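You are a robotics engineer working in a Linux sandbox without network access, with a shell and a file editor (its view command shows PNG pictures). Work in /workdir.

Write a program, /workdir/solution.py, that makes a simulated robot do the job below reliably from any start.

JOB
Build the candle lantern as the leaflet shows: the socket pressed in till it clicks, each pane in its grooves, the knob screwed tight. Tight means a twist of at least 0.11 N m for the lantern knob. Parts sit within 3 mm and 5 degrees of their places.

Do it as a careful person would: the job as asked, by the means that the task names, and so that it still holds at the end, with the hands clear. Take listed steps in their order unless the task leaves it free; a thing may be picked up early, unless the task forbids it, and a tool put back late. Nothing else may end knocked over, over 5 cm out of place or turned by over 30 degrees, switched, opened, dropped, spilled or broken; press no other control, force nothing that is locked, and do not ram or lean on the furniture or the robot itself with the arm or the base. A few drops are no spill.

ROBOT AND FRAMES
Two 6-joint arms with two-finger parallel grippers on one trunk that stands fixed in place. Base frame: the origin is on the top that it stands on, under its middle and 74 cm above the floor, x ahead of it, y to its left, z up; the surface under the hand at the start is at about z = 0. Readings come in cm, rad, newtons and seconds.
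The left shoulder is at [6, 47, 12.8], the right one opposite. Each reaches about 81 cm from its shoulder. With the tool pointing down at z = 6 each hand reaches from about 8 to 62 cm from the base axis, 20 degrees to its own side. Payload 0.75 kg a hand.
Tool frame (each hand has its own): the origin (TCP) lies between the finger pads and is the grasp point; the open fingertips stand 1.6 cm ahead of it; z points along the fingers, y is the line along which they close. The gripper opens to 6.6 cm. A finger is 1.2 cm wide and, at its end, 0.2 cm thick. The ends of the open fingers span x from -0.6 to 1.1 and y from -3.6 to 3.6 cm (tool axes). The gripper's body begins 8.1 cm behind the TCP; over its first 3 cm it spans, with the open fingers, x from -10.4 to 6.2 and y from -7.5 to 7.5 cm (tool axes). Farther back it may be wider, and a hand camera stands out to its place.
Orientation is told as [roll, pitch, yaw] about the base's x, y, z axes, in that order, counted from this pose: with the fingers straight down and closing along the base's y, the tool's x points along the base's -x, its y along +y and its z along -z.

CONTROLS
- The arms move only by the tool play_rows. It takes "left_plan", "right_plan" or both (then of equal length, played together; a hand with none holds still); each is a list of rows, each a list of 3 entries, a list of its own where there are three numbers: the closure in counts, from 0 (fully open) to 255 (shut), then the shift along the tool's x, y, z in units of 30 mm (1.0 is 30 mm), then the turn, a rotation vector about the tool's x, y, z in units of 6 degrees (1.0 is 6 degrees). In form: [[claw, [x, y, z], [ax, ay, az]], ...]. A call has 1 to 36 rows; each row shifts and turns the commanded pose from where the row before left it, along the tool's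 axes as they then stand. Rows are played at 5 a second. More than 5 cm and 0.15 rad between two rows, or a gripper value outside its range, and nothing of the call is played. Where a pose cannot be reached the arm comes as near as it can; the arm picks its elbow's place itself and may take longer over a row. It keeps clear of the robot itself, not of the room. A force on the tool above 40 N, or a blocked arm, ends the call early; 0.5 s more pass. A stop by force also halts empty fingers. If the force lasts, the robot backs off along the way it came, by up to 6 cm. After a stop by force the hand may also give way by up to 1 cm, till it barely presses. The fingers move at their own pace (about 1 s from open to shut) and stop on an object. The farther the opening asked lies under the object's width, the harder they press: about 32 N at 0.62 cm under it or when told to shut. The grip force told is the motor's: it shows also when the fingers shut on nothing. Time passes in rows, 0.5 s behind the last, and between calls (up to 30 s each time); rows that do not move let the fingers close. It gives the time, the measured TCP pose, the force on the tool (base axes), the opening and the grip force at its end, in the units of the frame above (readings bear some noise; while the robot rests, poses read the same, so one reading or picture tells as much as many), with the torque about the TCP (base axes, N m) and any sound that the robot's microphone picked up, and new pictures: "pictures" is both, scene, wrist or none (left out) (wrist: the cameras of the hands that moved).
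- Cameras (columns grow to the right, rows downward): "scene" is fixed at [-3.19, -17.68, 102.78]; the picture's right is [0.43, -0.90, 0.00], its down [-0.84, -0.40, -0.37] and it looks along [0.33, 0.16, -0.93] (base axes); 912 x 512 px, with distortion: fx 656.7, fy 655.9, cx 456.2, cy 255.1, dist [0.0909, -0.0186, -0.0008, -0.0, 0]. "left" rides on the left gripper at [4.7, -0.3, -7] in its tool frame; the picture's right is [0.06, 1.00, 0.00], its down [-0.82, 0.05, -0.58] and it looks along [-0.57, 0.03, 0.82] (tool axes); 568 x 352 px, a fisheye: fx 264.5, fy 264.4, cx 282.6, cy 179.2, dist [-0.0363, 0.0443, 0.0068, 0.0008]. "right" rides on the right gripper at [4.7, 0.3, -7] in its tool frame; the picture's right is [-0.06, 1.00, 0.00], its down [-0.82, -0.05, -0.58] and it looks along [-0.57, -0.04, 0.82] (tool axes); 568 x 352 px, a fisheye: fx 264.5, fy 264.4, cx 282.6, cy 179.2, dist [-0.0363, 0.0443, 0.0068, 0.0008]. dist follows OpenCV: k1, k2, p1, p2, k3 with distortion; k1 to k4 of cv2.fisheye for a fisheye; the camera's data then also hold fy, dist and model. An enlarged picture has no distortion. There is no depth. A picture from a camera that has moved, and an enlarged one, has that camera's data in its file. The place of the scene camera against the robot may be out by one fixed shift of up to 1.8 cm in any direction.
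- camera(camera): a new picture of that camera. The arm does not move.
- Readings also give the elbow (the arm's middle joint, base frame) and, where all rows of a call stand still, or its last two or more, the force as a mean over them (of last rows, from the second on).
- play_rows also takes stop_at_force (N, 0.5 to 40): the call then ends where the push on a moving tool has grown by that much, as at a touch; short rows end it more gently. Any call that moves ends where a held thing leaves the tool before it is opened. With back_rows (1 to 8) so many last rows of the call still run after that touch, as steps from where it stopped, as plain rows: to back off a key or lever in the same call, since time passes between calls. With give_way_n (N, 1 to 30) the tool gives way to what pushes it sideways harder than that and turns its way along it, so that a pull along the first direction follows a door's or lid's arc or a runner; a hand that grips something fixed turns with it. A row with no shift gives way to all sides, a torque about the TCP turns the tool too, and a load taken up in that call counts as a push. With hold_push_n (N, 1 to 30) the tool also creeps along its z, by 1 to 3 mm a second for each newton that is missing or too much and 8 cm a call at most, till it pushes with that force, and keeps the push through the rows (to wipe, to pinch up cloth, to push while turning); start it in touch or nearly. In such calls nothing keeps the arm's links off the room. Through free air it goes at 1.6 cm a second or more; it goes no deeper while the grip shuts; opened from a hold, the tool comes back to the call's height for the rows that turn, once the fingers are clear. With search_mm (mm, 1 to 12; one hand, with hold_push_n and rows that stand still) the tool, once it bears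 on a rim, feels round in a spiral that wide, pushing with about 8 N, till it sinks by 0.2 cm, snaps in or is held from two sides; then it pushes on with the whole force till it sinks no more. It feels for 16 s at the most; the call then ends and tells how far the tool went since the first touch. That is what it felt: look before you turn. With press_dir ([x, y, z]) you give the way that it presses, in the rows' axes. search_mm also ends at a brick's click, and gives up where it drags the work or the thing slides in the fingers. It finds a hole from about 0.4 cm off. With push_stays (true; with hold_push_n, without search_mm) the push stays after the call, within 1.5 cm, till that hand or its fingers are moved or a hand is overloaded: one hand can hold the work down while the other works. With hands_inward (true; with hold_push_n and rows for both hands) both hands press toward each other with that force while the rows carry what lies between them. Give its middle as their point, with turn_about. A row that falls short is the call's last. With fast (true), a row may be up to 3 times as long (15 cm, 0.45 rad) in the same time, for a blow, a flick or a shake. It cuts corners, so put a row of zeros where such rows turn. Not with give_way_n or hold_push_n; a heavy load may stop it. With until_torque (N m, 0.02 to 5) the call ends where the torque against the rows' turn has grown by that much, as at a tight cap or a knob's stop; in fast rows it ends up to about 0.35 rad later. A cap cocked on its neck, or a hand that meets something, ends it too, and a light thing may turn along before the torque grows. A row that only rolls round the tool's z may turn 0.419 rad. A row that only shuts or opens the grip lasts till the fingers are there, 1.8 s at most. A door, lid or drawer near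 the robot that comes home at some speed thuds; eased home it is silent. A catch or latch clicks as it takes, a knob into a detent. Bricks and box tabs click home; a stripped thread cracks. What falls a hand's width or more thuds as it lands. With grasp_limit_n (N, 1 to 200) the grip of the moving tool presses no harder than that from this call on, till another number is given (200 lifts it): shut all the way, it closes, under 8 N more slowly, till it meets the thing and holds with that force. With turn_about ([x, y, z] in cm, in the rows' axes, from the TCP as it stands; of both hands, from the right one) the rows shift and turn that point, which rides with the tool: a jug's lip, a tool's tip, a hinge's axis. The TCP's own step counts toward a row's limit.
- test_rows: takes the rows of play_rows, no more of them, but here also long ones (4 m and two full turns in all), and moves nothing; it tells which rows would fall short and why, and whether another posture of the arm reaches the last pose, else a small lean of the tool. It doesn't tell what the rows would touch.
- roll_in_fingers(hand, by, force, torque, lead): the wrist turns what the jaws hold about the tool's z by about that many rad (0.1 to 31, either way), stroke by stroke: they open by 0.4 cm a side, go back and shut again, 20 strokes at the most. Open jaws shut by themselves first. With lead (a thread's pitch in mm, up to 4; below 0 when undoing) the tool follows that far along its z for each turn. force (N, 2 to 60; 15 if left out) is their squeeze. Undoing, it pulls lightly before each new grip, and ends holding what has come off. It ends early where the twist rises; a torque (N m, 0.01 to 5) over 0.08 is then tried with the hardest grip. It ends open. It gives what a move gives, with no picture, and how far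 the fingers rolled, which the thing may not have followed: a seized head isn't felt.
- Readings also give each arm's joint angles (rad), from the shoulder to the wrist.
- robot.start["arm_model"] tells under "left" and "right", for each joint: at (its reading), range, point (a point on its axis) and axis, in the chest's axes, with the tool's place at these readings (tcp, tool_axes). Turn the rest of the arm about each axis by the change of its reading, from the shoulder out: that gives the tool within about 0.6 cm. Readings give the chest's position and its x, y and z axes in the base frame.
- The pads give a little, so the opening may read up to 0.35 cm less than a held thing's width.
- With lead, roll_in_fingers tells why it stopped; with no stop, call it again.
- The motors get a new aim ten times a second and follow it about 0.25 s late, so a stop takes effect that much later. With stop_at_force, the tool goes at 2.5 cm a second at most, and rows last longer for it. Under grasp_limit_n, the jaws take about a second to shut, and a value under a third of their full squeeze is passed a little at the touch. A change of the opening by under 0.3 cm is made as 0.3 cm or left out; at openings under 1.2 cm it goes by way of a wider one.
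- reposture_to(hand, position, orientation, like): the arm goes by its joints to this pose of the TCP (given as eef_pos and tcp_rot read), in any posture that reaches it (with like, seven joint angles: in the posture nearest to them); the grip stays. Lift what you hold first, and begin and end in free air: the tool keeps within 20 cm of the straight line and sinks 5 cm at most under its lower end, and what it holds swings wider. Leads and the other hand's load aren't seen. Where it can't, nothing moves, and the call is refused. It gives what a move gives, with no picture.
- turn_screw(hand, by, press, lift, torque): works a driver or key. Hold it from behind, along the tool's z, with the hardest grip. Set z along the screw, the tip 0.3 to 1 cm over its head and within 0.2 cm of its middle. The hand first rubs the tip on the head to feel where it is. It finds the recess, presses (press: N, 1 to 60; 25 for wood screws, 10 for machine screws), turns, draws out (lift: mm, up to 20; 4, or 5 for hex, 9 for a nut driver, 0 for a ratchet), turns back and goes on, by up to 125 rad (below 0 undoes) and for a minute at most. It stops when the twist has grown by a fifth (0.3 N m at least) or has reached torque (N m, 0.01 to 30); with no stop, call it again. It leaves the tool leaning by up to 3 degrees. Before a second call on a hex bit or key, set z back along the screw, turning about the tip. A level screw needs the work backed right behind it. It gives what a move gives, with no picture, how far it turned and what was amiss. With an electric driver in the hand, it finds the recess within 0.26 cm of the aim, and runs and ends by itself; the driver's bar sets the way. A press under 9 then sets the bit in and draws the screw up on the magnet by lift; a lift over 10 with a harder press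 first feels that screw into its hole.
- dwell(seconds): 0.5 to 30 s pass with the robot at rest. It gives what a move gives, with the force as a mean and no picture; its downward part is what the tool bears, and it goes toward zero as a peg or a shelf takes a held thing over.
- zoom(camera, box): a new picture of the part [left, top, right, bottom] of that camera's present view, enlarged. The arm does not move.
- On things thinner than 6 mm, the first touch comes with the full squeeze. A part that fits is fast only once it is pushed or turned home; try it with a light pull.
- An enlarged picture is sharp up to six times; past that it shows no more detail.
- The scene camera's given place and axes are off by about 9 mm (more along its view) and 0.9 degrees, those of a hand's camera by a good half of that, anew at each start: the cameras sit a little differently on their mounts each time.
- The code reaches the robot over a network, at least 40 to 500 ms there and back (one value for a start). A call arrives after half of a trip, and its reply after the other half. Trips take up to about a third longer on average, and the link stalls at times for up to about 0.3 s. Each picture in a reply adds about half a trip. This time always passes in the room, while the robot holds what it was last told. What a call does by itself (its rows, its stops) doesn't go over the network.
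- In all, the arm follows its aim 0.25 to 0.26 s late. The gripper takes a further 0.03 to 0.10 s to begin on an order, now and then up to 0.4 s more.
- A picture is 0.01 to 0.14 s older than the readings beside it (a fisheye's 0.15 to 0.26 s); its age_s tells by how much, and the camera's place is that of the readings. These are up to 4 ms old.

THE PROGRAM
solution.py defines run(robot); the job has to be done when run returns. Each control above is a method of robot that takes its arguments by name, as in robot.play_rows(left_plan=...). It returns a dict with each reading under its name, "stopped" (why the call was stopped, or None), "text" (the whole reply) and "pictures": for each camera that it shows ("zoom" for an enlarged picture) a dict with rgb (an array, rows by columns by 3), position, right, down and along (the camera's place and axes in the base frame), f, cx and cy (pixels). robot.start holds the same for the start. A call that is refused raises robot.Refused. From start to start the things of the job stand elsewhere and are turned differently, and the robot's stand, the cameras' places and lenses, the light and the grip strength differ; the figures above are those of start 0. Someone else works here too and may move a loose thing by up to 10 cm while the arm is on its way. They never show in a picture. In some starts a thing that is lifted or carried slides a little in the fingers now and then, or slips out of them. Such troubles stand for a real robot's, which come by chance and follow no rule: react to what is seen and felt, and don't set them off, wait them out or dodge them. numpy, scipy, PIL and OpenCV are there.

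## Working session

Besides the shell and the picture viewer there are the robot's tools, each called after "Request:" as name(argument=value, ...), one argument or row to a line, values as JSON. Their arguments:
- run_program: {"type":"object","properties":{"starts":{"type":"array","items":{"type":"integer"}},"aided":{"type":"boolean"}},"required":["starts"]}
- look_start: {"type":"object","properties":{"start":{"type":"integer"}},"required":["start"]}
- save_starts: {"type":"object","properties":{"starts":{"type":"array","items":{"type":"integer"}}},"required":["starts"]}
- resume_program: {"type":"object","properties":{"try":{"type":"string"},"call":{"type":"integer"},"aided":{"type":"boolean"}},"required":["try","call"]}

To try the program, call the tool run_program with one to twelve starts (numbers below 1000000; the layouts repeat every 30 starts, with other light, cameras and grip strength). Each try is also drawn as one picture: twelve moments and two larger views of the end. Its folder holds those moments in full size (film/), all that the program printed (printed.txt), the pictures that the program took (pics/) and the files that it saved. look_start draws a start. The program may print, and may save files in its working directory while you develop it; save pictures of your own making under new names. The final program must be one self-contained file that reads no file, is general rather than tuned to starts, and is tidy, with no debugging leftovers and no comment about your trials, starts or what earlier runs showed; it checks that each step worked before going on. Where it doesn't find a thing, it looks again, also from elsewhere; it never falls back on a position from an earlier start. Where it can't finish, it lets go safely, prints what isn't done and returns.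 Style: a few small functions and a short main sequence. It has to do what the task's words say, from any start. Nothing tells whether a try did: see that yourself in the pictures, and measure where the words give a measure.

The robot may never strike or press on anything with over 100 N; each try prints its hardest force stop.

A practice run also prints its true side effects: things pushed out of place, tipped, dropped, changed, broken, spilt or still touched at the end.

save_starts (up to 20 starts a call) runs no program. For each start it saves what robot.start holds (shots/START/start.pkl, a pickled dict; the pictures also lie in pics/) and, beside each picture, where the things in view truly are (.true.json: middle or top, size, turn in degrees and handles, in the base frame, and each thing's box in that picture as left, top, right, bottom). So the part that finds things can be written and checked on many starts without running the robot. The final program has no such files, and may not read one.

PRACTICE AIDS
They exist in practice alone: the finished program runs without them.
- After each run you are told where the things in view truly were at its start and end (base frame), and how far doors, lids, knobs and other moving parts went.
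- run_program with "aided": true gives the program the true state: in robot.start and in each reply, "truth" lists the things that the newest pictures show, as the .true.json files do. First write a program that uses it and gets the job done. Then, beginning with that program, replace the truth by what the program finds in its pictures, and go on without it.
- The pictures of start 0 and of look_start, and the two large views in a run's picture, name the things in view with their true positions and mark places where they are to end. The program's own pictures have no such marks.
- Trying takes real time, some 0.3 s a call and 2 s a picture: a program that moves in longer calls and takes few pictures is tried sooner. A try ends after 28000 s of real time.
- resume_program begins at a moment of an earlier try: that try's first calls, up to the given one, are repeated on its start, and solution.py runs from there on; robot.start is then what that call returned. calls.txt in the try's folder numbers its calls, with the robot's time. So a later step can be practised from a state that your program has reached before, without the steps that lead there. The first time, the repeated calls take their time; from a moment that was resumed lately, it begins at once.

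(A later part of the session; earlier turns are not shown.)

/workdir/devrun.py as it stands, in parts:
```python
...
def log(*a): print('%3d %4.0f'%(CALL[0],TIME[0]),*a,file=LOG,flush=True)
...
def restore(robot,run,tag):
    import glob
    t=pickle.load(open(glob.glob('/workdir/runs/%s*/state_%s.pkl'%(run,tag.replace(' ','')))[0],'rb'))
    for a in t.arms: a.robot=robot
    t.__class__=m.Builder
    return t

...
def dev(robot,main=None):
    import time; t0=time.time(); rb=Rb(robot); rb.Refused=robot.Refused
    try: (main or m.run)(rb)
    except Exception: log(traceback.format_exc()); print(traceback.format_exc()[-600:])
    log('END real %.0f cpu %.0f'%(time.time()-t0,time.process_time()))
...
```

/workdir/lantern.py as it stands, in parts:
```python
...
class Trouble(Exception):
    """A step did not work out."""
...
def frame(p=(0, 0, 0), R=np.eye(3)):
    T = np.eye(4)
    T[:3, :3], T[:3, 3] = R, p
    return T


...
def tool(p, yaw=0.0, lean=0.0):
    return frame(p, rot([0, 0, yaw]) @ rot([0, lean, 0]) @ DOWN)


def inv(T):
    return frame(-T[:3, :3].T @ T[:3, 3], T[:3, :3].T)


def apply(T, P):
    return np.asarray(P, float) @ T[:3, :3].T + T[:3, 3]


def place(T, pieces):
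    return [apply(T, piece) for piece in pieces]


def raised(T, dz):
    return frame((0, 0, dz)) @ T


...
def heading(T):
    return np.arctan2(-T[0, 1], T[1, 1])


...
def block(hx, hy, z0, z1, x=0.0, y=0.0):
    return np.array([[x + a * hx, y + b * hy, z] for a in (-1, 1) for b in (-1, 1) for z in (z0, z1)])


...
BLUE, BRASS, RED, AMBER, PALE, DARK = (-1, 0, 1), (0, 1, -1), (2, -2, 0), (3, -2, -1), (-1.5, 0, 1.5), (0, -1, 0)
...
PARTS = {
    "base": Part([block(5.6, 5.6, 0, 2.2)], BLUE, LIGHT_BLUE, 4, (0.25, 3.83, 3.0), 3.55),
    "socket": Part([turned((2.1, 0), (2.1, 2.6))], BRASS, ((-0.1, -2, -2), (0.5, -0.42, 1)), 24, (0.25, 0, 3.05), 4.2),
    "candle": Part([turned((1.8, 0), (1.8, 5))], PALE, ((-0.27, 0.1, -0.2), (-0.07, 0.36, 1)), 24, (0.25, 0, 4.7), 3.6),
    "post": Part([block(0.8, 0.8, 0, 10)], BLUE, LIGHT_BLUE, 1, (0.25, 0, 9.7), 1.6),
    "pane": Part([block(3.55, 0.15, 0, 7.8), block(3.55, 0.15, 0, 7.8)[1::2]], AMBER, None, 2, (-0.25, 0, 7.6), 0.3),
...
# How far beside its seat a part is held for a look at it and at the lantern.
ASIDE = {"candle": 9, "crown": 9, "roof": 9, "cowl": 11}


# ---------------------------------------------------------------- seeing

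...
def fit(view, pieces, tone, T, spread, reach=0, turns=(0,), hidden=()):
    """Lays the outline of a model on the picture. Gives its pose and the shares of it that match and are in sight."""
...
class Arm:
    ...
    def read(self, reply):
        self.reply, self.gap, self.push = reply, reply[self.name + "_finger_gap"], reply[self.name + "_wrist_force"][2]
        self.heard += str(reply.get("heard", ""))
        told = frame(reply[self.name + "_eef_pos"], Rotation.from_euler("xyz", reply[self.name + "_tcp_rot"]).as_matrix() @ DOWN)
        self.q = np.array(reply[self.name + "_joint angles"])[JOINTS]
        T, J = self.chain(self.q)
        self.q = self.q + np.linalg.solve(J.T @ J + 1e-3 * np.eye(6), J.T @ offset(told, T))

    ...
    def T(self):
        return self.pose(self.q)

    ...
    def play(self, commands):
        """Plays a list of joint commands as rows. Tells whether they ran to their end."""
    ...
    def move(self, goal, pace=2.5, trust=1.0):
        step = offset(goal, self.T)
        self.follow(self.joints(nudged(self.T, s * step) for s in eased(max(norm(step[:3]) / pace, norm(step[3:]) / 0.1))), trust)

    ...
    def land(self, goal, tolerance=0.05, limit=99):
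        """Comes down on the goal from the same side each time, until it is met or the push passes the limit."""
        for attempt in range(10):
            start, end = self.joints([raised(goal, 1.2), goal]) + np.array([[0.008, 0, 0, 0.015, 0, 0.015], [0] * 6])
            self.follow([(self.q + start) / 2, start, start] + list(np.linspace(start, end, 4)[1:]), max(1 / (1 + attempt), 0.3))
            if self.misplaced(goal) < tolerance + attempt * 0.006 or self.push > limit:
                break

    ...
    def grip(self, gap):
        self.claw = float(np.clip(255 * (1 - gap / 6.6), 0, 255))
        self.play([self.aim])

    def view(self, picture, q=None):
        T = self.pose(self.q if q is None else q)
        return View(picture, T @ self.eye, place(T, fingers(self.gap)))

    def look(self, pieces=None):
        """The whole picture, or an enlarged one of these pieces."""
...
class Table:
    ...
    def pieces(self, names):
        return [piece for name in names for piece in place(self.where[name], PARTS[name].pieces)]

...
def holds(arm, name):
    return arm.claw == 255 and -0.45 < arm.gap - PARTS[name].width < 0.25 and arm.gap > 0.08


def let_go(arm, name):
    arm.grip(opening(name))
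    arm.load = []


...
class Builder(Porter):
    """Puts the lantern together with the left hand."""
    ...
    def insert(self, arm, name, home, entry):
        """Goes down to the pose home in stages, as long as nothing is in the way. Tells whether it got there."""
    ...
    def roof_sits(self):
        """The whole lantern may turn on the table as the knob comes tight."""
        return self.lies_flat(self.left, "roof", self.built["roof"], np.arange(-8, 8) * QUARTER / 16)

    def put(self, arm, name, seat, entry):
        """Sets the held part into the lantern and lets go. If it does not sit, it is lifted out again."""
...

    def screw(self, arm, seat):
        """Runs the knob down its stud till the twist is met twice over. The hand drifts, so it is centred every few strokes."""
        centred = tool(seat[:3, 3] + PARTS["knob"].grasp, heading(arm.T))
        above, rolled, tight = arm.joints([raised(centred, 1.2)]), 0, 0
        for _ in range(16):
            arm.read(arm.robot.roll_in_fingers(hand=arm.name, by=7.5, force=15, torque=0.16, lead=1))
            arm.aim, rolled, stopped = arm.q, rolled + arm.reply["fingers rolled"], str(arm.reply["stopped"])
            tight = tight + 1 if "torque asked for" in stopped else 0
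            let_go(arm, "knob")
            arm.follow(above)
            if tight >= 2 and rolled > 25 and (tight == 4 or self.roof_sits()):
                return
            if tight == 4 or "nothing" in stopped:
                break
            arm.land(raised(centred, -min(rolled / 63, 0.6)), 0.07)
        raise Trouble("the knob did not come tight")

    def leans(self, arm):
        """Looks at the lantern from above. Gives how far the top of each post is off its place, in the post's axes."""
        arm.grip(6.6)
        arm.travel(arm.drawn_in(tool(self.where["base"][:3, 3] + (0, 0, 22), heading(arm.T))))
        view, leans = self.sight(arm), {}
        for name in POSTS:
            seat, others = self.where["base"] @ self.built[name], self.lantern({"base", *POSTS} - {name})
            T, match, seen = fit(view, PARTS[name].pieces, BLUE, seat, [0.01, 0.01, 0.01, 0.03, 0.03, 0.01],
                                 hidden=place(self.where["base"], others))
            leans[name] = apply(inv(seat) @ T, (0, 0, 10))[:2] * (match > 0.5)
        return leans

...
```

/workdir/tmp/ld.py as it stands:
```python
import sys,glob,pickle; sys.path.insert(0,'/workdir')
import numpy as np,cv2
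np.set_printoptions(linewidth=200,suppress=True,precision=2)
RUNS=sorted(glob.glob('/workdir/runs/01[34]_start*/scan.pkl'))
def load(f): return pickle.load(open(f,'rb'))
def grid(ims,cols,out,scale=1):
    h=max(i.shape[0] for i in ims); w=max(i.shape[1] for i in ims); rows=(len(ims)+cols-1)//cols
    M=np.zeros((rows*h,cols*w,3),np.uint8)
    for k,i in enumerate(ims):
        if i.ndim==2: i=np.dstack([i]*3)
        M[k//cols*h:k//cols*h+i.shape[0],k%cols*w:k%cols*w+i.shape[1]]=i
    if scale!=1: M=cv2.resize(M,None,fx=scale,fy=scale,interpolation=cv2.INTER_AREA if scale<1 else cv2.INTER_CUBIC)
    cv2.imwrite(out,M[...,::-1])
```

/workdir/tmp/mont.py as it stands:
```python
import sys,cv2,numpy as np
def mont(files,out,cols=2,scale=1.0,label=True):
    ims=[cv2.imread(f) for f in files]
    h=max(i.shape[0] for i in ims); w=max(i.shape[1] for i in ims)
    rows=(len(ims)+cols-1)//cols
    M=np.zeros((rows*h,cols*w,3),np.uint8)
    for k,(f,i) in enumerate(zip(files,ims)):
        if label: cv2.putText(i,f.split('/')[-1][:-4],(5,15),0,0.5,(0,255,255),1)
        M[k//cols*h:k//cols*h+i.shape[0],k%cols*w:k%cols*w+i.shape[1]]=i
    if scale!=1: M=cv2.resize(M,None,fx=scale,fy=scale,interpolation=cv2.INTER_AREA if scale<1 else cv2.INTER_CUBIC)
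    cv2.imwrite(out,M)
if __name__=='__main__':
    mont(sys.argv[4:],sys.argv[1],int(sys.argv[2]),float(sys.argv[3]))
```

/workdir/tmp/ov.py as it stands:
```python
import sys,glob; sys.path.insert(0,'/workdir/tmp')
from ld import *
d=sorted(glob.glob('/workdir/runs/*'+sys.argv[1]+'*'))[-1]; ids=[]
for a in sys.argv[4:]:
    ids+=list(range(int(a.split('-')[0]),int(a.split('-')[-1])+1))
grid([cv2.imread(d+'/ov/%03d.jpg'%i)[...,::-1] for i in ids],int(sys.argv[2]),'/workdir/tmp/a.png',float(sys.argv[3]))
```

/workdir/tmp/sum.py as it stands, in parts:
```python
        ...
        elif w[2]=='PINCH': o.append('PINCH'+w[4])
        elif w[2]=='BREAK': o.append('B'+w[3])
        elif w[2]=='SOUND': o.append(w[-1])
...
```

```bash
cd /workdir; cat runs/053_start107/log.txt | cut -c1-200; python tmp/mont.py tmp/a.png 4 0.55 runs/053_start107/s?.png
```

```text
  0    0 base [13.36 17.81  0.31] T [13.35 17.81 20.01] -1.3024805708290985 [ 1.35 -0.2   1.89 -0.03  1.44  0.02]
  2 1250 TEXT roll_in_fingers [13.36, 17.9, 19.92] fingers rolled: 0.995 | strokes: 1
  2 1250 T [13.36 17.9  19.92] -2.3062030122909536 3.93 [ 1.35 -0.2   1.89 -0.04  1.44 -0.98]
  4 1263 STOPPED roll_in_fingers the twist at the wrist rose to the torque asked for
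  4 1263 TEXT roll_in_fingers [13.43, 17.86, 19.91] fingers rolled: 0.297 | strokes: 2 | stopped: the twist at the wrist rose to the torque asked for
  4 1263 T [13.43 17.86 19.91] -2.9120859739441673 3.9 [ 1.35 -0.2   1.89 -0.04  1.44 -1.59]
  6 1271 TEXT roll_in_fingers [13.53, 17.7, 19.97] fingers rolled: 0.995 | strokes: 1
  6 1271 T [13.53 17.7  19.97] 2.3746870305886745 3.9 [ 1.35 -0.2   1.88 -0.04  1.43 -2.59]
  7 1271 END real 54 cpu 1
```

View /workdir/tmp/a.png

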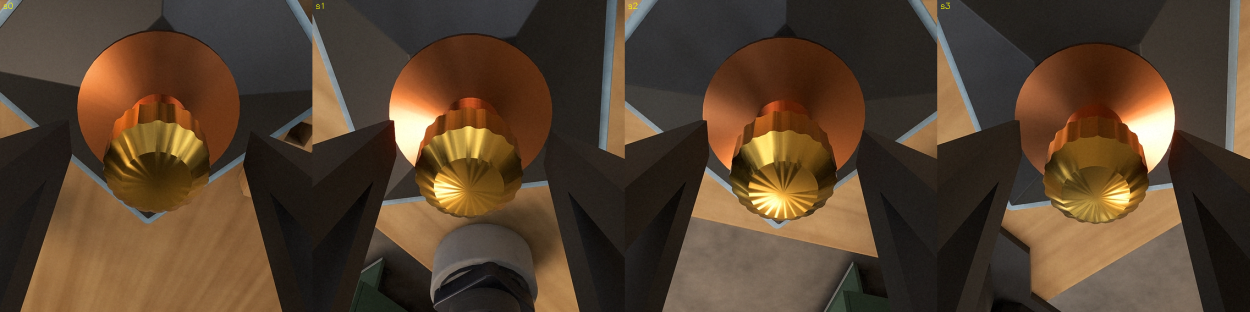

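```bash
cd /workdir; cat > tmp/kn.py <<'E'
import sys,glob,pickle,re; sys.path.insert(0,'/workdir')
import lantern as m, numpy as np, cv2
from lantern import *
np.set_printoptions(precision=2,suppress=True,linewidth=200)
for d in sorted(glob.glob('/workdir/runs/052*'))+sorted(glob.glob('/workdir/runs/049*')):
    L=open(d+'/log.txt').read()
    i=re.findall(r'inspect knob p (\[.*?\]) d \[.*?\] (\[.*?\])',L); s=re.findall(r'sight  p (\[.*?\])',L)
    print(d[-8:],i[-1:],s[-1],[float(z) for z in re.findall(r'TEXT roll_in_fingers \[.*?, .*?, (.*?)\]',L)])
E
python tmp/kn.py
cat > solution.py <<'E'
import sys; sys.path.insert(0, '/workdir')
from devrun import dev, restore, m, log, np, cv2
from lantern import *
def where(t,a,tag):
    top=t.where['base']@frame((0,0,17.3)); view=a.look(place(top,[block(3,3,-1,2.3)]))
    cw=t.where['base']@frame((0,0,15.7))
    C,match,seen=m.fit(view,PARTS['cowl'].pieces[:1],RED,cw,[.5,.5,.5,.003,.003,.003],1,hidden=place(top,PARTS['knob'].pieces))
    log(tag,'cowl foot in tool',(inv(a.T)@C)[:3,3],'knob body mid',apply(inv(a.T)@C,(0,0,2.85)),'match %.2f'%match,'T',a.T[:3,3],'q6 %.2f'%a.q[5])
def main(robot):
    t=restore(robot,'052_start107','trouble573'); a=t.left; a.read(robot.start); a.aim=a.q; a.claw=255*(1-4.6/6.6)
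    where(t,a,'start')
    a.read(robot.roll_in_fingers(hand='left',by=2.09,force=15,torque=0.16,lead=1)); where(t,a,'one')
    a.read(robot.roll_in_fingers(hand='left',by=2.09,force=15,torque=0.16,lead=1)); where(t,a,'two')
    a.read(robot.roll_in_fingers(hand='left',by=2.09,force=15,torque=0.16,lead=1)); where(t,a,'three')
def run(robot): dev(robot,main)
E
```

```text
start107 [('[-0.11 -0.01  0.08]', '[-0.19  3.84 -0.07]')] [13.36 17.8   0.31] [19.93, 20.22, 19.8, 19.99, 19.49, 19.81]
start108 [('[0.03 0.01 0.07]', '[ 0.15  2.63 -0.06]')] [13.34 17.35 -0.4 ] [19.64, 19.58, 19.5, 19.04, 19.4, 18.96, 19.29]
start109 [('[0.03 0.02 0.08]', '[ 0.03  0.83 -0.05]')] [14.52 18.09  0.01] [19.92, 19.36, 19.67, 19.28, 19.15, 19.18, 19.17]
start110 [('[-0.03  0.02  0.1 ]', '[ 0.11  1.32 -0.02]')] [13.05 17.52 -0.33] [19.65, 19.63, 19.61, 19.43, 19.34, 19.04, 19.2]
start111 [('[-0.03  0.01  0.03]', '[-0.27  1.27 -0.05]')] [ 7.68 19.66 -0.2 ] [19.57, 19.72, 19.63, 19.42, 19.48, 19.27, 19.34]
start112 [('[0.   0.01 0.1 ]', '[-0.11 -0.6  -0.04]')] [43.08 33.69  0.02] [20.02, 19.92, 19.8, 19.63, 19.06, 19.5, 19.62]
start113 [('[-0.02  0.01 -0.02]', '[0.   0.63 0.08]')] [ 5.89 20.59 -0.  ] [19.99, 20.08, 19.95, 19.23, 19.29, 19.62, 19.45]
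start114 [('[-0.06  0.01  0.08]', '[ 0.07  1.03 -0.01]')] [13.11 18.06  0.14] [20.05, 20.17, 20.2, 20.07, 19.77, 19.7, 19.66]
start115 [('[-0.08  0.02  0.08]', '[ 0.11 -0.23  0.01]')] [ 1.56 21.31 -0.02] [20.13, 19.89, 19.78, 19.88, 19.61, 19.48, 19.59]
start116 [('[-0.08  0.02  0.09]', '[ 0.12  3.89 -0.  ]')] [12.47 17.41  0.2 ] [19.95, 19.89, 19.97, 19.89, 19.71, 19.77, 19.74]
start117 [('[ 0.05 -0.   -0.01]', '[-0.22 -1.07 -0.  ]')] [ 8.54 19.8  -0.17] [19.69, 19.35, 19.22, 19.11, 19.33, 19.45, 19.31]
start118 [('[-0.03  0.01  0.11]', '[-0.05 -0.23 -0.15]')] [12.71 17.79  0.03] [20.17, 19.78, 19.43, 19.6, 19.58, 19.35, 19.47]
start100 [('[-0.02  0.01 -0.01]', '[ 0.09  0.1  -0.14]')] [ 7.87 19.71 -0.04] [19.82, 19.87, 19.72, 19.54, 19.55, 19.37, 19.6]
start101 [('[-0.02  0.01  0.04]', '[ 0.3  -0.67  0.04]')] [ 2.43 21.25 -0.07] [20.09, 19.88, 19.33, 19.46, 19.16, 19.26, 19.59, 19.53, 19.55]
start102 [] [ 7.37 19.52  0.24] []
start103 [('[-0.02  0.02  0.02]', '[-0.08  1.32  0.08]')] [ 6.92 20.09  0.15] [19.96, 20.12, 19.91, 19.81, 19.67, 19.56, 19.71]
start104 [('[ 0.01 -0.    0.09]', '[ 0.29 -1.23  0.13]')] [12.11 17.44 -0.13] [19.94, 19.91, 19.72, 19.72, 19.54, 19.39, 19.45]
start105 [('[-0.06  0.01  0.09]', '[ 0.1   1.18 -0.13]')] [ 2.25 21.36  0.16] [19.9, 20.09, 20.13, 19.9, 19.77, 19.82, 19.78]
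start106 [('[-0.06  0.01  0.05]', '[-0.03  2.89  0.06]')] [12.91 17.87  0.14] [19.87, 20.32, 20.12, 19.89, 19.78, 19.47, 19.38]
start127 [('[-0.03  0.    0.03]', '[ 0.02 -0.43 -0.1 ]')] [ 7.83 20.51 -0.35] [19.57, 19.44, 19.45, 19.29, 19.1, 19.21, 19.18]
start157 [('[0.15 0.   0.02]', '[ 0.06 -3.89  0.06]')] [ 6.09 24.52 -0.28] [19.42, 19.24, 19.48, 19.44, 19.31, 19.16, 19.29, 19.39, 19.3]
_start99 [('[-0.01  0.    0.02]', '[0.06 0.45 0.04]')] [ 0.91 21.17 -0.14] [19.77, 19.42, 19.56, 19.45, 19.26, 19.4, 19.17]
```

Request:
resume_program(
  try="052_start107",
  call=570,
)

```text
start 107: the program ran to its end; ended at 1308 s after 7 calls; force stops 0; side effects: none; picture: runs/054_start107/film.png
truly, at the start (base frame, cm): lantern base middle [20.0, -11.1, 1.1], turned -61.0 degrees; votive candle middle [39.5, -20.0, 2.9], turned 20.0 degrees; grooved post middle [25.5, 23.9, 5.5], turned 90.0 degrees; amber pane middle [38.5, 23.8, 4.4], turned 0.0 degrees; grooved post middle [25.5, 19.3, 5.5], turned 90.0 degrees; amber pane middle [38.5, 19.4, 4.4], turned 0.0 degrees; grooved post middle [25.5, 14.7, 5.5], turned 90.0 degrees; amber pane middle [38.5, 14.8, 4.4], turned 0.0 degrees; grooved post middle [25.5, 10.1, 5.5], turned 90.0 degrees; amber pane middle [38.5, 10.0, 4.4], turned 0.0 degrees; crown frame middle [18.8, -29.3, 0.9], turned -129.0 degrees; lantern roof middle [46.0, -53.1, 3.4], turned 96.0 degrees; copper cowl middle [43.0, -5.1, 0.8], turned -59.0 degrees; candle socket middle [34.1, -0.6, 1.3], turned -99.0 degrees; lantern knob middle [31.9, -10.6, 1.2], turned -146.0 degrees; lantern leaflet middle [58.5, -18.5, 13.3], turned -90.0 degrees
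truly, at the end (base frame, cm): lantern base middle [13.4, 18.2, 1.1], turned -34.0 degrees; crown frame middle [13.4, 18.2, 11.1], turned 146.0 degrees; lantern roof middle [13.4, 18.2, 14.7], turned -124.0 degrees; copper cowl middle [13.4, 18.1, 16.5], turned 25.0 degrees; lantern knob middle [13.4, 18.1, 18.4], turned 176.0 degrees; pouring pan middle [26.5, 49.0, 1.1], turned -90.0 degrees; wick bridge middle [34.5, 49.0, 0.8], turned -90.0 degrees
```

```bash
cd /workdir; cat runs/054_start107/log.txt | cut -c1-200; python tmp/ov.py 054_start107 4 0.55 1-4
```

```text
  1    0 fit#1 where  p [13.32 17.86 16.29] d [-0.05  0.06  0.28] [ 0.01 -0.03 -0.  ] match 0.96 seen 0.75 f 367
  1    0 start cowl foot in tool [ 0.08 -0.01  3.72] knob body mid [ 0.06 -0.02  0.87] match 0.96 T [13.35 17.81 20.01] q6 0.02
  2 1260 STOPPED roll_in_fingers the twist at the wrist rose to the torque asked for
  2 1260 TEXT roll_in_fingers [13.48, 17.84, 19.86] fingers rolled: 1.85 | strokes: 3 | stopped: the twist at the wrist rose to the torque asked for
  3 1260 fit#2 where  p [13.3  17.86 16.26] d [-0.07  0.05  0.25] [-0.02  0.06  0.  ] match 0.80 seen 0.62 f 425
  3 1260 one cowl foot in tool [-0.19  0.03  3.6 ] knob body mid [-0.18  0.04  0.75] match 0.80 T [13.48 17.84 19.86] q6 -2.14
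  4 1293 STOPPED roll_in_fingers the twist at the wrist rose to the torque asked for
  4 1293 TEXT roll_in_fingers [13.57, 17.42, 19.89] fingers rolled: 1.344 | strokes: 4 | stopped: the twist at the wrist rose to the torque asked for
  5 1293 fit#3 where  p [13.55 17.67 16.27] d [ 0.19 -0.14  0.26] [ 0.03  0.03 -0.  ] match 0.95 seen 0.67 f 422
  5 1293 two cowl foot in tool [ 0.1  -0.2   3.62] knob body mid [ 0.14 -0.19  0.77] match 0.95 T [13.57 17.42 19.89] q6 -1.05
  6 1308 STOPPED roll_in_fingers the twist at the wrist rose to the torque asked for
  6 1308 TEXT roll_in_fingers [13.44, 17.41, 19.85] fingers rolled: 0.593 | strokes: 2 | stopped: the twist at the wrist rose to the torque asked for
  7 1308 fit#4 where  p [13.51 17.63 16.26] d [ 0.15 -0.18  0.25] [-0.03  0.05 -0.  ] match 0.85 seen 0.66 f 365
  7 1308 three cowl foot in tool [ 0.08 -0.17  3.59] knob body mid [ 0.09 -0.2   0.74] match 0.85 T [13.44 17.41 19.85] q6 -1.73
  7 1308 END real 115 cpu 1
```

View /workdir/tmp/a.png

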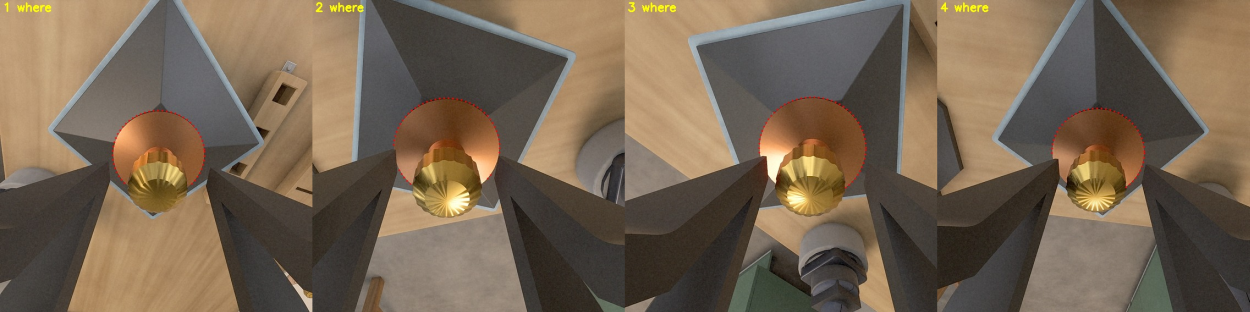

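```bash
cd /workdir
cat > solution.py <<'E'
import sys; sys.path.insert(0, '/workdir')
from devrun import dev, restore, m, log, np, cv2
from lantern import *
def tq(a): return a.reply['left_torque'][2]
def roll(a,deg,n=1):
    a.play([a.aim+np.array([0,0,0,0,0,-np.radians(deg)*(k+1)]) for k in range(n)])
    log('roll',deg*n,'q6 %.3f aim %.3f'%(a.q[5],a.aim[5]),'tq',a.reply['left_torque'],'F',a.reply['left_wrist_force'],a.T[:3,3],a.gap)
def main(robot):
    t=restore(robot,'052_start107','trouble573'); a=t.left; a.read(robot.start); a.aim=a.q; a.claw=255*(1-4.6/6.6)
    c=tool(t.where['base'][:3,3]+(0,0,19.1),heading(a.T)+0.8)
    a.land(c,0.07); a.grip(0); a.move(raised(a.T,-0.3),trust=0)
    roll(a,0)
    for k in range(30):
        roll(a,2,3)
        if abs(tq(a))>0.1: break
    for k in range(8):
        roll(a,1.5)
        if abs(tq(a))>0.22: break
    for k in range(16):
        roll(a,-1.5)
    let_go(a,'knob'); a.move(raised(a.T,3)); t.roof_sits()
def run(robot): dev(robot,main)
E
```

```text
(no output)
```

Request:
resume_program(
  try="052_start107",
  call=570,
)

```text
start 107: the program ran to its end; ended at 1289 s after 42 calls; force stops 0; side effects: none; picture: runs/055_start107/film.png
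truly, at the start (base frame, cm): lantern base middle [20.0, -11.1, 1.1], turned -61.0 degrees; votive candle middle [39.5, -20.0, 2.9], turned 20.0 degrees; grooved post middle [25.5, 23.9, 5.5], turned 90.0 degrees; amber pane middle [38.5, 23.8, 4.4], turned 0.0 degrees; grooved post middle [25.5, 19.3, 5.5], turned 90.0 degrees; amber pane middle [38.5, 19.4, 4.4], turned 0.0 degrees; grooved post middle [25.5, 14.7, 5.5], turned 90.0 degrees; amber pane middle [38.5, 14.8, 4.4], turned 0.0 degrees; grooved post middle [25.5, 10.1, 5.5], turned 90.0 degrees; amber pane middle [38.5, 10.0, 4.4], turned 0.0 degrees; crown frame middle [18.8, -29.3, 0.9], turned -129.0 degrees; lantern roof middle [46.0, -53.1, 3.4], turned 96.0 degrees; copper cowl middle [43.0, -5.1, 0.8], turned -59.0 degrees; candle socket middle [34.1, -0.6, 1.3], turned -99.0 degrees; lantern knob middle [31.9, -10.6, 1.2], turned -146.0 degrees; lantern leaflet middle [58.5, -18.5, 13.3], turned -90.0 degrees
truly, at the end (base frame, cm): lantern base middle [13.2, 18.3, 1.1], turned -30.0 degrees; crown frame middle [13.3, 18.2, 11.1], turned 150.0 degrees; lantern roof middle [13.3, 18.3, 14.7], turned -120.0 degrees; copper cowl middle [13.3, 18.3, 16.5], turned 30.0 degrees; lantern knob middle [13.3, 18.3, 18.4], turned -160.0 degrees; pouring pan middle [26.5, 49.0, 1.1], turned -90.0 degrees; wick bridge middle [34.5, 49.0, 0.8], turned -90.0 degrees
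```

```bash
cd /workdir; cat runs/055_start107/log.txt | cut -c1-150
```

```text
  3 1249  land left n 3 miss 0.044 dz 0.06
  4 1250  grip left 2.48 27.4 [13.47 17.74 19.39]
  5 1252  push left miss [ 0.05 -0.12  0.3 ] F [-0.6, 0.7, 13.2]
  6 1252 roll 0 q6 0.818 aim 0.817 tq [0.22, 0.02, 0.02] F [0.2, 1.2, 13.1] [13.52 17.61 19.38] 2.48
  7 1254 roll 6 q6 0.715 aim 0.713 tq [-0.05, 0.08, 0.03] F [0.2, 2.2, 9.0] [13.53 17.61 19.38] 2.48
  8 1255 roll 6 q6 0.611 aim 0.608 tq [0.19, 0.03, 0.01] F [-1.1, -0.4, 12.4] [13.52 17.6  19.37] 2.48
  9 1256 roll 6 q6 0.509 aim 0.503 tq [0.01, 0.07, 0.04] F [-1.8, 1.7, 8.5] [13.51 17.59 19.37] 2.48
 10 1258 roll 6 q6 0.405 aim 0.398 tq [-0.01, 0.09, 0.07] F [-1.3, -0.2, 9.6] [13.49 17.58 19.37] 2.48
 11 1259 roll 6 q6 0.302 aim 0.294 tq [-0.15, 0.11, 0.05] F [-1.2, 2.0, 8.4] [13.46 17.57 19.38] 2.48
 12 1260 roll 6 q6 0.193 aim 0.189 tq [0.03, 0.11, 0.03] F [-0.8, 1.5, 10.0] [13.46 17.57 19.38] 2.48
 13 1261 roll 6 q6 0.093 aim 0.084 tq [-0.1, 0.09, 0.05] F [-0.6, 0.0, 8.1] [13.45 17.56 19.38] 2.48
 14 1262 roll 6 q6 -0.014 aim -0.020 tq [0.05, 0.06, 0.04] F [-1.3, -1.0, 10.8] [13.44 17.56 19.37] 2.48
 15 1264 roll 6 q6 -0.117 aim -0.125 tq [0.02, 0.13, 0.07] F [-1.2, 0.3, 9.5] [13.43 17.56 19.37] 2.48
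 16 1265 roll 6 q6 -0.221 aim -0.230 tq [-0.04, 0.09, 0.06] F [-1.6, -0.7, 9.2] [13.41 17.55 19.37] 2.48
 17 1266 roll 6 q6 -0.319 aim -0.335 tq [0.04, 0.14, 0.1] F [-1.7, 0.1, 10.9] [13.41 17.55 19.37] 2.48
 18 1267 roll 6 q6 -0.425 aim -0.439 tq [0.12, 0.12, 0.12] F [-2.2, 1.0, 10.6] [13.41 17.55 19.37] 2.48
 19 1268 roll 1.5 q6 -0.446 aim -0.465 tq [0.05, 0.09, 0.14] F [-0.8, 1.2, 8.9] [13.41 17.55 19.37] 2.48
 20 1269 roll 1.5 q6 -0.469 aim -0.492 tq [0.1, 0.11, 0.14] F [-0.9, 1.4, 9.7] [13.41 17.55 19.37] 2.48
 21 1270 roll 1.5 q6 -0.500 aim -0.518 tq [0.06, 0.11, 0.14] F [-1.0, 1.5, 10.1] [13.41 17.54 19.37] 2.48
 22 1271 roll 1.5 q6 -0.520 aim -0.544 tq [0.05, 0.09, 0.19] F [-2.2, 1.3, 10.1] [13.41 17.54 19.37] 2.48
 23 1272 roll 1.5 q6 -0.547 aim -0.570 tq [0.07, 0.1, 0.23] F [-0.8, 0.9, 10.4] [13.41 17.54 19.37] 2.48
 24 1273 roll -1.5 q6 -0.542 aim -0.544 tq [0.21, 0.01, 0.04] F [-1.2, -0.3, 11.4] [13.41 17.53 19.36] 2.48
 25 1273 roll -1.5 q6 -0.526 aim -0.518 tq [-0.07, 0.09, -0.03] F [-0.9, 0.1, 8.8] [13.41 17.54 19.35] 2.48
 26 1274 roll -1.5 q6 -0.496 aim -0.492 tq [0.15, 0.01, 0.0] F [-0.7, -1.0, 11.8] [13.4  17.55 19.31] 2.46
 27 1275 roll -1.5 q6 -0.481 aim -0.465 tq [0.11, 0.02, -0.05] F [-1.1, 0.0, 8.1] [13.39 17.54 19.3 ] 2.46
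 28 1276 roll -1.5 q6 -0.458 aim -0.439 tq [0.11, 0.03, -0.05] F [-1.2, 0.6, 7.3] [13.39 17.55 19.29] 2.45
 29 1277 roll -1.5 q6 -0.432 aim -0.413 tq [0.07, 0.03, -0.12] F [0.4, 0.5, 6.6] [13.39 17.55 19.28] 2.45
 30 1278 roll -1.5 q6 -0.411 aim -0.387 tq [0.03, 0.08, -0.15] F [-1.2, 0.3, 8.6] [13.4  17.55 19.28] 2.45
 31 1278 roll -1.5 q6 -0.382 aim -0.361 tq [0.09, 0.05, -0.15] F [-0.4, 1.7, 7.7] [13.4  17.55 19.28] 2.45
 32 1279 roll -1.5 q6 -0.359 aim -0.335 tq [0.09, 0.05, -0.14] F [0.9, 0.5, 7.8] [13.4  17.55 19.27] 2.45
 33 1280 roll -1.5 q6 -0.335 aim -0.308 tq [0.07, 0.1, -0.09] F [-1.2, 1.1, 8.5] [13.41 17.55 19.27] 2.45
 34 1281 roll -1.5 q6 -0.306 aim -0.282 tq [0.09, 0.01, -0.08] F [0.0, 0.9, 8.8] [13.42 17.55 19.27] 2.45
 35 1282 roll -1.5 q6 -0.278 aim -0.256 tq [0.13, 0.01, -0.12] F [-0.3, 1.0, 8.5] [13.42 17.55 19.27] 2.45
 36 1282 roll -1.5 q6 -0.252 aim -0.230 tq [0.1, 0.0, -0.12] F [-0.9, 0.3, 8.6] [13.43 17.55 19.27] 2.45
 37 1283 roll -1.5 q6 -0.223 aim -0.204 tq [0.08, -0.01, -0.08] F [-1.7, 0.6, 8.8] [13.44 17.54 19.27] 2.45
 38 1284 roll -1.5 q6 -0.192 aim -0.177 tq [0.08, -0.01, -0.1] F [0.0, -0.4, 9.2] [13.44 17.54 19.27] 2.45
 39 1285 roll -1.5 q6 -0.168 aim -0.151 tq [-0.03, -0.02, -0.09] F [-0.3, -1.2, 7.6] [13.44 17.55 19.27] 2.45
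 42 1288 fit#1 lies_flat roof p [13.48 17.74 11.65] d [ 0.11 -0.07 -0.01] [-0.26  0.02  0.26] match 1.00 seen 0.99 f 419
 42 1288 FLAT roof True
 42 1288 END real 92 cpu 1
```

```bash
cd /workdir
cat > solution.py <<'E'
import sys; sys.path.insert(0, '/workdir')
from devrun import dev, restore, m, log, np, cv2
from lantern import *
def tq(a): return a.reply['left_torque'][2]
def roll(a,deg):
    g=a.aim+np.array([0,0,0,0,0,-np.radians(deg)]); a.play([g]*4); x=tq(a); r=[]
    for k in range(3): a.play([a.aim]); r.append(tq(a))
    log('roll',deg,'q6 %.3f lag %.3f'%(a.q[5],a.q[5]-a.aim[5]),'tq',x,r,a.T[:3,3],a.gap)
    if deg==12 and a.q[5]>0.5: log(a.reply['text'])
def main(robot):
    t=restore(robot,'052_start107','trouble573'); a=t.left; a.read(robot.start); a.aim=a.q; a.claw=255*(1-4.6/6.6)
    c=tool(t.where['base'][:3,3]+(0,0,19.1),heading(a.T)+0.8)
    a.land(c,0.07); a.grip(0); a.move(raised(a.T,-0.3),trust=0)
    for k in range(4): roll(a,12)
    for k in range(22):
        roll(a,3)
        if tq(a)>0.5: break
    roll(a,-4)
    let_go(a,'knob'); a.move(raised(a.T,3)); t.roof_sits()
def run(robot): dev(robot,main)
E
```

```text
(no output)
```

Request:
resume_program(
  try="052_start107",
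  call=570,
)

```text
start 107: the program ran to its end; ended at 1359 s after 115 calls; force stops 0; side effects: none; picture: runs/056_start107/film.png
truly, at the start (base frame, cm): lantern base middle [20.0, -11.1, 1.1], turned -61.0 degrees; votive candle middle [39.5, -20.0, 2.9], turned 20.0 degrees; grooved post middle [25.5, 23.9, 5.5], turned 90.0 degrees; amber pane middle [38.5, 23.8, 4.4], turned 0.0 degrees; grooved post middle [25.5, 19.3, 5.5], turned 90.0 degrees; amber pane middle [38.5, 19.4, 4.4], turned 0.0 degrees; grooved post middle [25.5, 14.7, 5.5], turned 90.0 degrees; amber pane middle [38.5, 14.8, 4.4], turned 0.0 degrees; grooved post middle [25.5, 10.1, 5.5], turned 90.0 degrees; amber pane middle [38.5, 10.0, 4.4], turned 0.0 degrees; crown frame middle [18.8, -29.3, 0.9], turned -129.0 degrees; lantern roof middle [46.0, -53.1, 3.4], turned 96.0 degrees; copper cowl middle [43.0, -5.1, 0.8], turned -59.0 degrees; candle socket middle [34.1, -0.6, 1.3], turned -99.0 degrees; lantern knob middle [31.9, -10.6, 1.2], turned -146.0 degrees; lantern leaflet middle [58.5, -18.5, 13.3], turned -90.0 degrees
truly, at the end (base frame, cm): lantern base middle [13.4, 18.4, 1.1], turned -32.0 degrees; crown frame middle [13.4, 18.3, 11.1], turned 148.0 degrees; lantern roof middle [13.4, 18.3, 14.7], turned -123.0 degrees; copper cowl middle [13.5, 18.3, 16.5], turned 27.0 degrees; lantern knob middle [13.4, 18.3, 18.4], turned 173.0 degrees; pouring pan middle [26.5, 49.0, 1.1], turned -90.0 degrees; wick bridge middle [34.5, 49.0, 0.8], turned -90.0 degrees
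```

```bash
cd /workdir; cat runs/056_start107/log.txt | grep -v "^right\|^chest\|^left_\(eef\|tcp\|joint\|elbow\|finger\)" | cut -c1-150
```

```text
  2 1247  land left n 2 miss 0.075 dz 0.11
  3 1248  grip left 2.48 27.8 [13.51 17.89 19.49]
  4 1250  push left miss [ 0.01 -0.11  0.27] F [-1.2, 0.0, 8.8]
  8 1254 roll 12 q6 0.607 lag 0.008 tq 0.04 [0.03, 0.03, 0.05] [13.52 17.74 19.47] 2.48
  8 1254 time: 1253.7
left_wrist_force: [-0.3, 0.5, 8.7]
left_mean force: [-1.24, 0.22, 8.89]
left_torque: [0.0, 0.03, 0.05]
left joints allow a turn about the tool's z of: [3.665, -2.443]
 12 1258 roll 12 q6 0.403 lag 0.013 tq 0.02 [0.01, 0.03, 0.04] [13.49 17.73 19.46] 2.48
 16 1262 roll 12 q6 0.184 lag 0.004 tq 0.03 [0.06, 0.02, 0.04] [13.48 17.72 19.46] 2.48
 20 1266 roll 12 q6 -0.020 lag 0.009 tq 0.04 [0.01, 0.04, 0.06] [13.46 17.72 19.44] 2.48
 24 1270 roll 3 q6 -0.076 lag 0.006 tq 0.01 [0.04, 0.03, 0.01] [13.46 17.72 19.44] 2.48
 28 1274 roll 3 q6 -0.129 lag 0.005 tq 0.04 [-0.01, 0.04, 0.03] [13.46 17.72 19.44] 2.48
 32 1278 roll 3 q6 -0.175 lag 0.011 tq 0.05 [0.06, 0.06, 0.02] [13.46 17.63 19.44] 2.48
 36 1282 roll 3 q6 -0.224 lag 0.014 tq 0.03 [0.06, 0.06, 0.03] [13.46 17.66 19.43] 2.48
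 40 1286 roll 3 q6 -0.283 lag 0.008 tq 0.03 [0.06, 0.01, 0.05] [13.46 17.67 19.43] 2.48
 44 1290 roll 3 q6 -0.332 lag 0.011 tq 0.06 [0.06, 0.08, 0.05] [13.46 17.68 19.43] 2.48
 48 1294 roll 3 q6 -0.384 lag 0.012 tq 0.09 [0.05, 0.07, 0.07] [13.47 17.68 19.43] 2.48
 52 1298 roll 3 q6 -0.432 lag 0.016 tq 0.06 [0.07, 0.06, 0.08] [13.49 17.69 19.44] 2.48
 56 1301 roll 3 q6 -0.487 lag 0.014 tq 0.12 [0.12, 0.12, 0.09] [13.49 17.7  19.44] 2.48
 60 1305 roll 3 q6 -0.539 lag 0.014 tq 0.15 [0.11, 0.09, 0.09] [13.49 17.71 19.44] 2.48
 64 1310 roll 3 q6 -0.592 lag 0.014 tq 0.15 [0.14, 0.1, 0.12] [13.5  17.71 19.44] 2.48
 68 1313 roll 3 q6 -0.640 lag 0.018 tq 0.2 [0.15, 0.14, 0.14] [13.5  17.71 19.44] 2.48
 72 1317 roll 3 q6 -0.686 lag 0.024 tq 0.23 [0.17, 0.13, 0.14] [13.5  17.71 19.44] 2.48
 76 1321 roll 3 q6 -0.741 lag 0.021 tq 0.26 [0.18, 0.18, 0.19] [13.5  17.72 19.44] 2.48
 80 1325 roll 3 q6 -0.790 lag 0.024 tq 0.23 [0.21, 0.19, 0.18] [13.46 17.7  19.42] 2.49
 84 1329 roll 3 q6 -0.842 lag 0.025 tq 0.22 [0.22, 0.15, 0.15] [13.48 17.71 19.41] 2.5
 88 1333 roll 3 q6 -0.903 lag 0.016 tq 0.17 [0.16, 0.12, 0.13] [13.5  17.72 19.39] 2.5
 92 1337 roll 3 q6 -0.955 lag 0.017 tq 0.17 [0.15, 0.11, 0.08] [13.5  17.77 19.36] 2.5
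 96 1341 roll 3 q6 -1.008 lag 0.016 tq 0.14 [0.16, 0.17, 0.16] [13.52 17.75 19.34] 2.5
100 1345 roll 3 q6 -1.067 lag 0.009 tq 0.1 [0.09, 0.11, 0.08] [13.54 17.74 19.32] 2.48
104 1349 roll 3 q6 -1.124 lag 0.005 tq 0.06 [-0.01, 0.04, 0.04] [13.53 17.76 19.31] 2.46
108 1353 roll 3 q6 -1.169 lag 0.012 tq 0.11 [0.12, 0.11, 0.09] [13.56 17.76 19.3 ] 2.45
112 1356 roll -4 q6 -1.119 lag -0.008 tq -0.11 [-0.11, -0.08, -0.04] [13.55 17.8  19.3 ] 2.45
115 1359 fit#1 lies_flat roof p [13.55 17.8  11.62] d [ 0.18 -0.01 -0.04] [-0.43 -0.   -2.24] match 0.95 seen 0.91 f 427
115 1359 FLAT roof True
115 1359 END real 241 cpu 1
```

```bash
cd /workdir; python - <<'E'
s=open('lantern.py').read()
a=s[s.index("    def screw(self, arm, seat):"):s.index("    def leans(self, arm):")]
s=s.replace(a,'''    def stroke(self, arm, twists):
        """Turns the gripped knob on and notes each twist. Tells whether that has risen well past tight.
        Fingers that slip round the knob shove the lantern, so only a few small steps are made against a twist."""
        hard = 0
        while arm.q[5] > -2 and hard < 12:
            rising = len(twists) > 8 and max(twists[-3:]) > np.median(twists) + 0.055
            twists.append(arm.twist(0.05 if rising else 0.22))
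            hard = hard + 1 if rising else 0
            if np.mean(twists[-2:]) > np.median(twists) + TIGHT:
                return True
        return False

    def screw(self, arm, seat):
        """Runs the knob down its stud stroke by stroke, bearing on the roof so that the lantern stays put."""
        twists, rolled = [], 0
        for _ in range(18):
            start = arm.q[5]
            tight = self.stroke(arm, twists)
            rolled += start - arm.q[5]
            if tight and rolled > 25:
                return arm.twist(-0.05)
            let_go(arm, "knob")
            arm.twist(arm.q[5] - 2)
            arm.land(tool(seat[:3, 3] + (0, 0, 1.7 - min(rolled / 63, 0.6)), heading(arm.T)), 0.07)
            arm.grip(0)
            if not holds(arm, "knob"):
                break
            arm.move(raised(arm.T, -0.3), trust=0)
        let_go(arm, "knob")
        raise Trouble("the knob did not come tight")

''')
s=s.replace('''    def view(self, picture, q=None):''','''    def twist(self, angle):
        """Rolls the hand clockwise by its last joint alone. Gives the torque against that."""
        self.play([self.aim - np.eye(6)[5] * angle])
        return self.reply[self.name + "_torque"][2]

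    def view(self, picture, q=None):''')
s=s.replace('''ASIDE = {"candle": 9, "crown": 9, "roof": 9, "cowl": 11}
''','''ASIDE = {"candle": 9, "crown": 9, "roof": 9, "cowl": 11}
# The twist in N m to which the knob is turned: the 0.11 that are asked for, and a margin for the readings.
TIGHT = 0.15
''')
open('lantern.py','w').write(s)
E
cat >> devrun.py <<'E'
_st=m.Builder.stroke
def stroke(s,arm,twists):
    n=len(twists); q=arm.q[5]; T=arm.T; r=_st(s,arm,twists)
    log('STROKE %.2f'%(q-arm.q[5]),r,'push',arm.push,'gap',arm.gap,'moved',(arm.T-T)[:3,3],' '.join('%d'%round(100*x) for x in twists[n:])); return r
m.Builder.stroke=stroke
E
python - <<'E'
s=open('/workdir/tmp/sum.py').read()
s=s.replace("        elif w[2]=='BREAK'","        elif w[2]=='STROKE': o.append('s'+w[3][:3]+('T' if w[4]=='True' else ''))\n        elif w[2]=='BREAK'")
open('/workdir/tmp/sum.py','w').write(s)
E
for r in 052_start107 052_start108; do awk '/SAVED candle/{f=1} f' runs/$r/log.txt | awk '/SAVED post1/{exit} 1' | grep -v " lean \| free\|PICK\|SAVED" | cut -c1-150 | tail -n +10 | head -34; echo; done
```

```text
115  241  push left miss [ 0.01 -0.05 -0.07] F [0.4, 1.2, 0.2]
116  242  grip left 3.42 27.8 [15.71 -1.92  4.43]
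119  252 fit#25 inspect candle p [ 0.1  -0.01 -0.02] d [ 0.1  -0.01 -0.02] [-0.48 -2.24  0.03] match 0.93 seen 0.57 f 677
120  252 fit#26 sight  p [12.79 17.65  0.2 ] d [-0.14  0.    0.03] [-0.05  0.02  0.11] match 0.93 seen 0.74 f 241
121  256  land left n 1 miss 0.093 dz 0.17
122  256 fit#27 sight  p [12.82 17.62  0.24] d [ 0.03 -0.04  0.03] [-0.01  0.01 -0.  ] match 0.78 seen 0.72 f 341
127  267  land left n 5 miss 0.020 dz 0.07
128  268  sink dz 0.08 F [-2.0, 0.2, 5.7] turn [-2.28  0.76  3.73] tq [0.01 0.07 0.06]
128  268 MISSED 1.83 off 0.07
129  270  push left miss [ 0.06 -0.15  0.24] F [0.0, 0.1, -3.5]
129  270 TROUBLE candle Trouble('the candle does not go in') left [12.51 17.37  9.58] 3.42
130  271  push left miss [ 0.03 -0.11  0.18] F [0.2, -1.1, -2.3]
133  284 fit#28 inspect candle p [-0.03  0.    0.02] d [-0.03  0.    0.02] [-0.12  0.34  0.03] match 0.82 seen 0.57 f 685
134  284 fit#29 sight  p [13.1  17.8   0.27] d [0.28 0.18 0.04] [-0.03 -0.01  0.01] match 0.93 seen 0.70 f 238
135  288  land left n 1 miss 0.109 dz 0.03
136  288 fit#30 sight  p [12.99 17.78  0.19] d [-0.11 -0.02 -0.08] [-0.    0.   -0.04] match 0.97 seen 0.72 f 339
139  294  land left n 3 miss 0.053 dz -0.02
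140  296  sink dz 0.09 F [0.2, 1.4, 4.4] turn [ 0.06 -1.6   0.88] tq [ 0.04  0.01 -0.06]
141  298  push left miss [ 0.03  0.01 -0.07] F [0.4, -0.8, 1.5]
142  299  push left miss [-0.01 -0.08  0.33] F [-1.2, 2.1, 15.8]
142  299 DEPTH -0.17 off 0.11
147  306 fit#31 measure post 1 p [25.78 23.68  0.6 ] d [-0.01  0.14  0.1 ] [ 0.13 -0.16  0.24] match 0.88 seen 1.00 f 904
147  306 fit#32 measure post 1 p [25.79 23.68  0.6 ] d [0.  0.  0.1] [ 0.14 -0.17  0.24] match 0.90 seen 1.00 f 904
149  310  land left n 1 miss 0.013 dz -0.02
150  311  push left miss [ 0.15  0.02 -0.05] F [-0.2, -0.8, 1.5]
151  312  grip left 1.52 28.0 [26.19 23.69 10.24]
154  320 fit#33 inspect post 1 p [-0.04  0.01  0.05] d [-0.04  0.01  0.05] [0.36 1.15 0.2 ] match 0.93 seen 0.69 f 772
155  320 fit#34 sight  p [13.11 18.06  0.25] d [0.11 0.28 0.06] [-0.01  0.13  0.07] match 0.95 seen 1.00 f 426
156  324  land left n 1 miss 0.207 dz -0.14
157  324 fit#35 sight  p [13.11 18.    0.21] d [-0.03 -0.07 -0.02] [-0.01 -0.   -0.03] match 0.96 seen 0.64 f 449
158  326  land left n 1 miss 0.049 dz -0.02
159  328  sink dz -0.03 F [1.0, 0.1, 2.1] turn [ 2.26 -0.5  -1.27] tq [ 0.02  0.09 -0.01]
160  330  push left miss [ 0.02 -0.07  0.38] F [0.0, -0.2, 15.1]
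160  330 DEPTH -0.12 off 0.12

120  247 fit#24 measure candle p [15.75  0.33 -0.71] d [-0.03  0.02 -0.04] [-0.18 -0.04 -0.01] match 0.76 seen 1.00 f 857
121  248  push left miss [-0.09  0.07 -0.  ] F [0.9, -1.6, 0.7]
122  250  grip left 3.43 32.7 [15.68  0.16  3.95]
125  260 fit#25 inspect candle p [ 0.16 -0.01 -0.04] d [ 0.16 -0.01 -0.04] [-0.38 -2.61  0.1 ] match 0.74 seen 0.62 f 746
126  260 fit#26 sight  p [12.95 17.77 -0.32] d [-0.2  -0.02 -0.02] [ 0.03 -0.08  0.11] match 0.95 seen 0.78 f 344
127  264  land left n 1 miss 0.095 dz -0.05
128  264 fit#27 sight  p [13.16 17.83 -0.28] d [0.23 0.06 0.04] [-0.   -0.   -0.07] match 0.92 seen 0.72 f 360
133  274  land left n 5 miss 0.015 dz 0.05
134  276  sink dz 0.11 F [-1.8, 1.3, 6.6] turn [-1.11 -0.16  0.41] tq [-0.    0.01  0.03]
134  276 MISSED 1.86 off 0.06
135  277  push left miss [-0.12  0.03  0.17] F [-0.3, 0.1, -3.2]
135  277 TROUBLE candle Trouble('the candle does not go in') left [12.75 17.79  9.2 ] 3.43
136  279  push left miss [-0.11  0.09  0.16] F [0.1, -0.5, -2.5]
139  291 fit#28 inspect candle p [-0.01 -0.02  0.  ] d [-0.01 -0.02  0.  ] [-0.83  0.13 -0.07] match 0.85 seen 0.58 f 755
140  291 fit#29 sight  p [13.34 17.93 -0.28] d [ 0.18  0.1  -0.01] [-0.04 -0.03  0.03] match 0.94 seen 0.72 f 348
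141  295  land left n 1 miss 0.180 dz 0.11
142  295 fit#30 sight  p [13.2  17.95 -0.37] d [-0.14  0.01 -0.08] [-0.02 -0.01 -0.03] match 0.85 seen 0.72 f 363
145  302  land left n 3 miss 0.027 dz -0.11
146  303  sink dz 0.13 F [0.1, 2.4, 6.1] turn [-0.01 -1.79 -1.29] tq [-0.06  0.01  0.05]
146  303 MISSED 1.88 off 0.04
147  305  push left miss [0.06 0.1  0.21] F [-0.4, -0.7, -2.5]
147  305 TROUBLE candle Trouble('the candle does not go in') left [13.52 18.14  9.15] 3.43
148  306  push left miss [-0.1   0.23  0.11] F [-0.4, -0.6, -3.5]
150  309 fit#31 inspect candle p [-0.03  0.    0.02] d [-0.03  0.    0.02] [ 0.04  0.31 -0.17] match 0.93 seen 0.59 f 755
151  309 fit#32 sight  p [13.26 17.94 -0.29] d [ 0.06 -0.01  0.08] [-0.02  0.02  0.08] match 0.91 seen 0.75 f 344
152  313  land left n 1 miss 0.119 dz 0.01
153  313 fit#33 sight  p [13.19 17.94 -0.35] d [-0.07 -0.01 -0.06] [-0.02 -0.01 -0.04] match 0.97 seen 0.72 f 363
156  319  land left n 3 miss 0.015 dz 0.11
157  321  sink dz 0.08 F [0.7, 2.7, 6.3] turn [-0.1  -2.96 -1.7 ] tq [-0.05  0.06  0.06]
157  321 MISSED 1.83 off 0.03
158  322  push left miss [ 0.05 -0.03  0.18] F [0.3, 0.1, -3.7]
158  322 TROUBLE candle Trouble('the candle does not go in') left [13.48 17.99  9.16] 3.43
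159  324  push left miss [-0.03  0.    0.24] F [-0.2, 0.5, -3.0]
161  326 fit#34 inspect candle p [-0.01  0.    0.01] d [-0.01  0.    0.01] [-0.01  0.08 -0.08] match 0.94 seen 0.58 f 755
```

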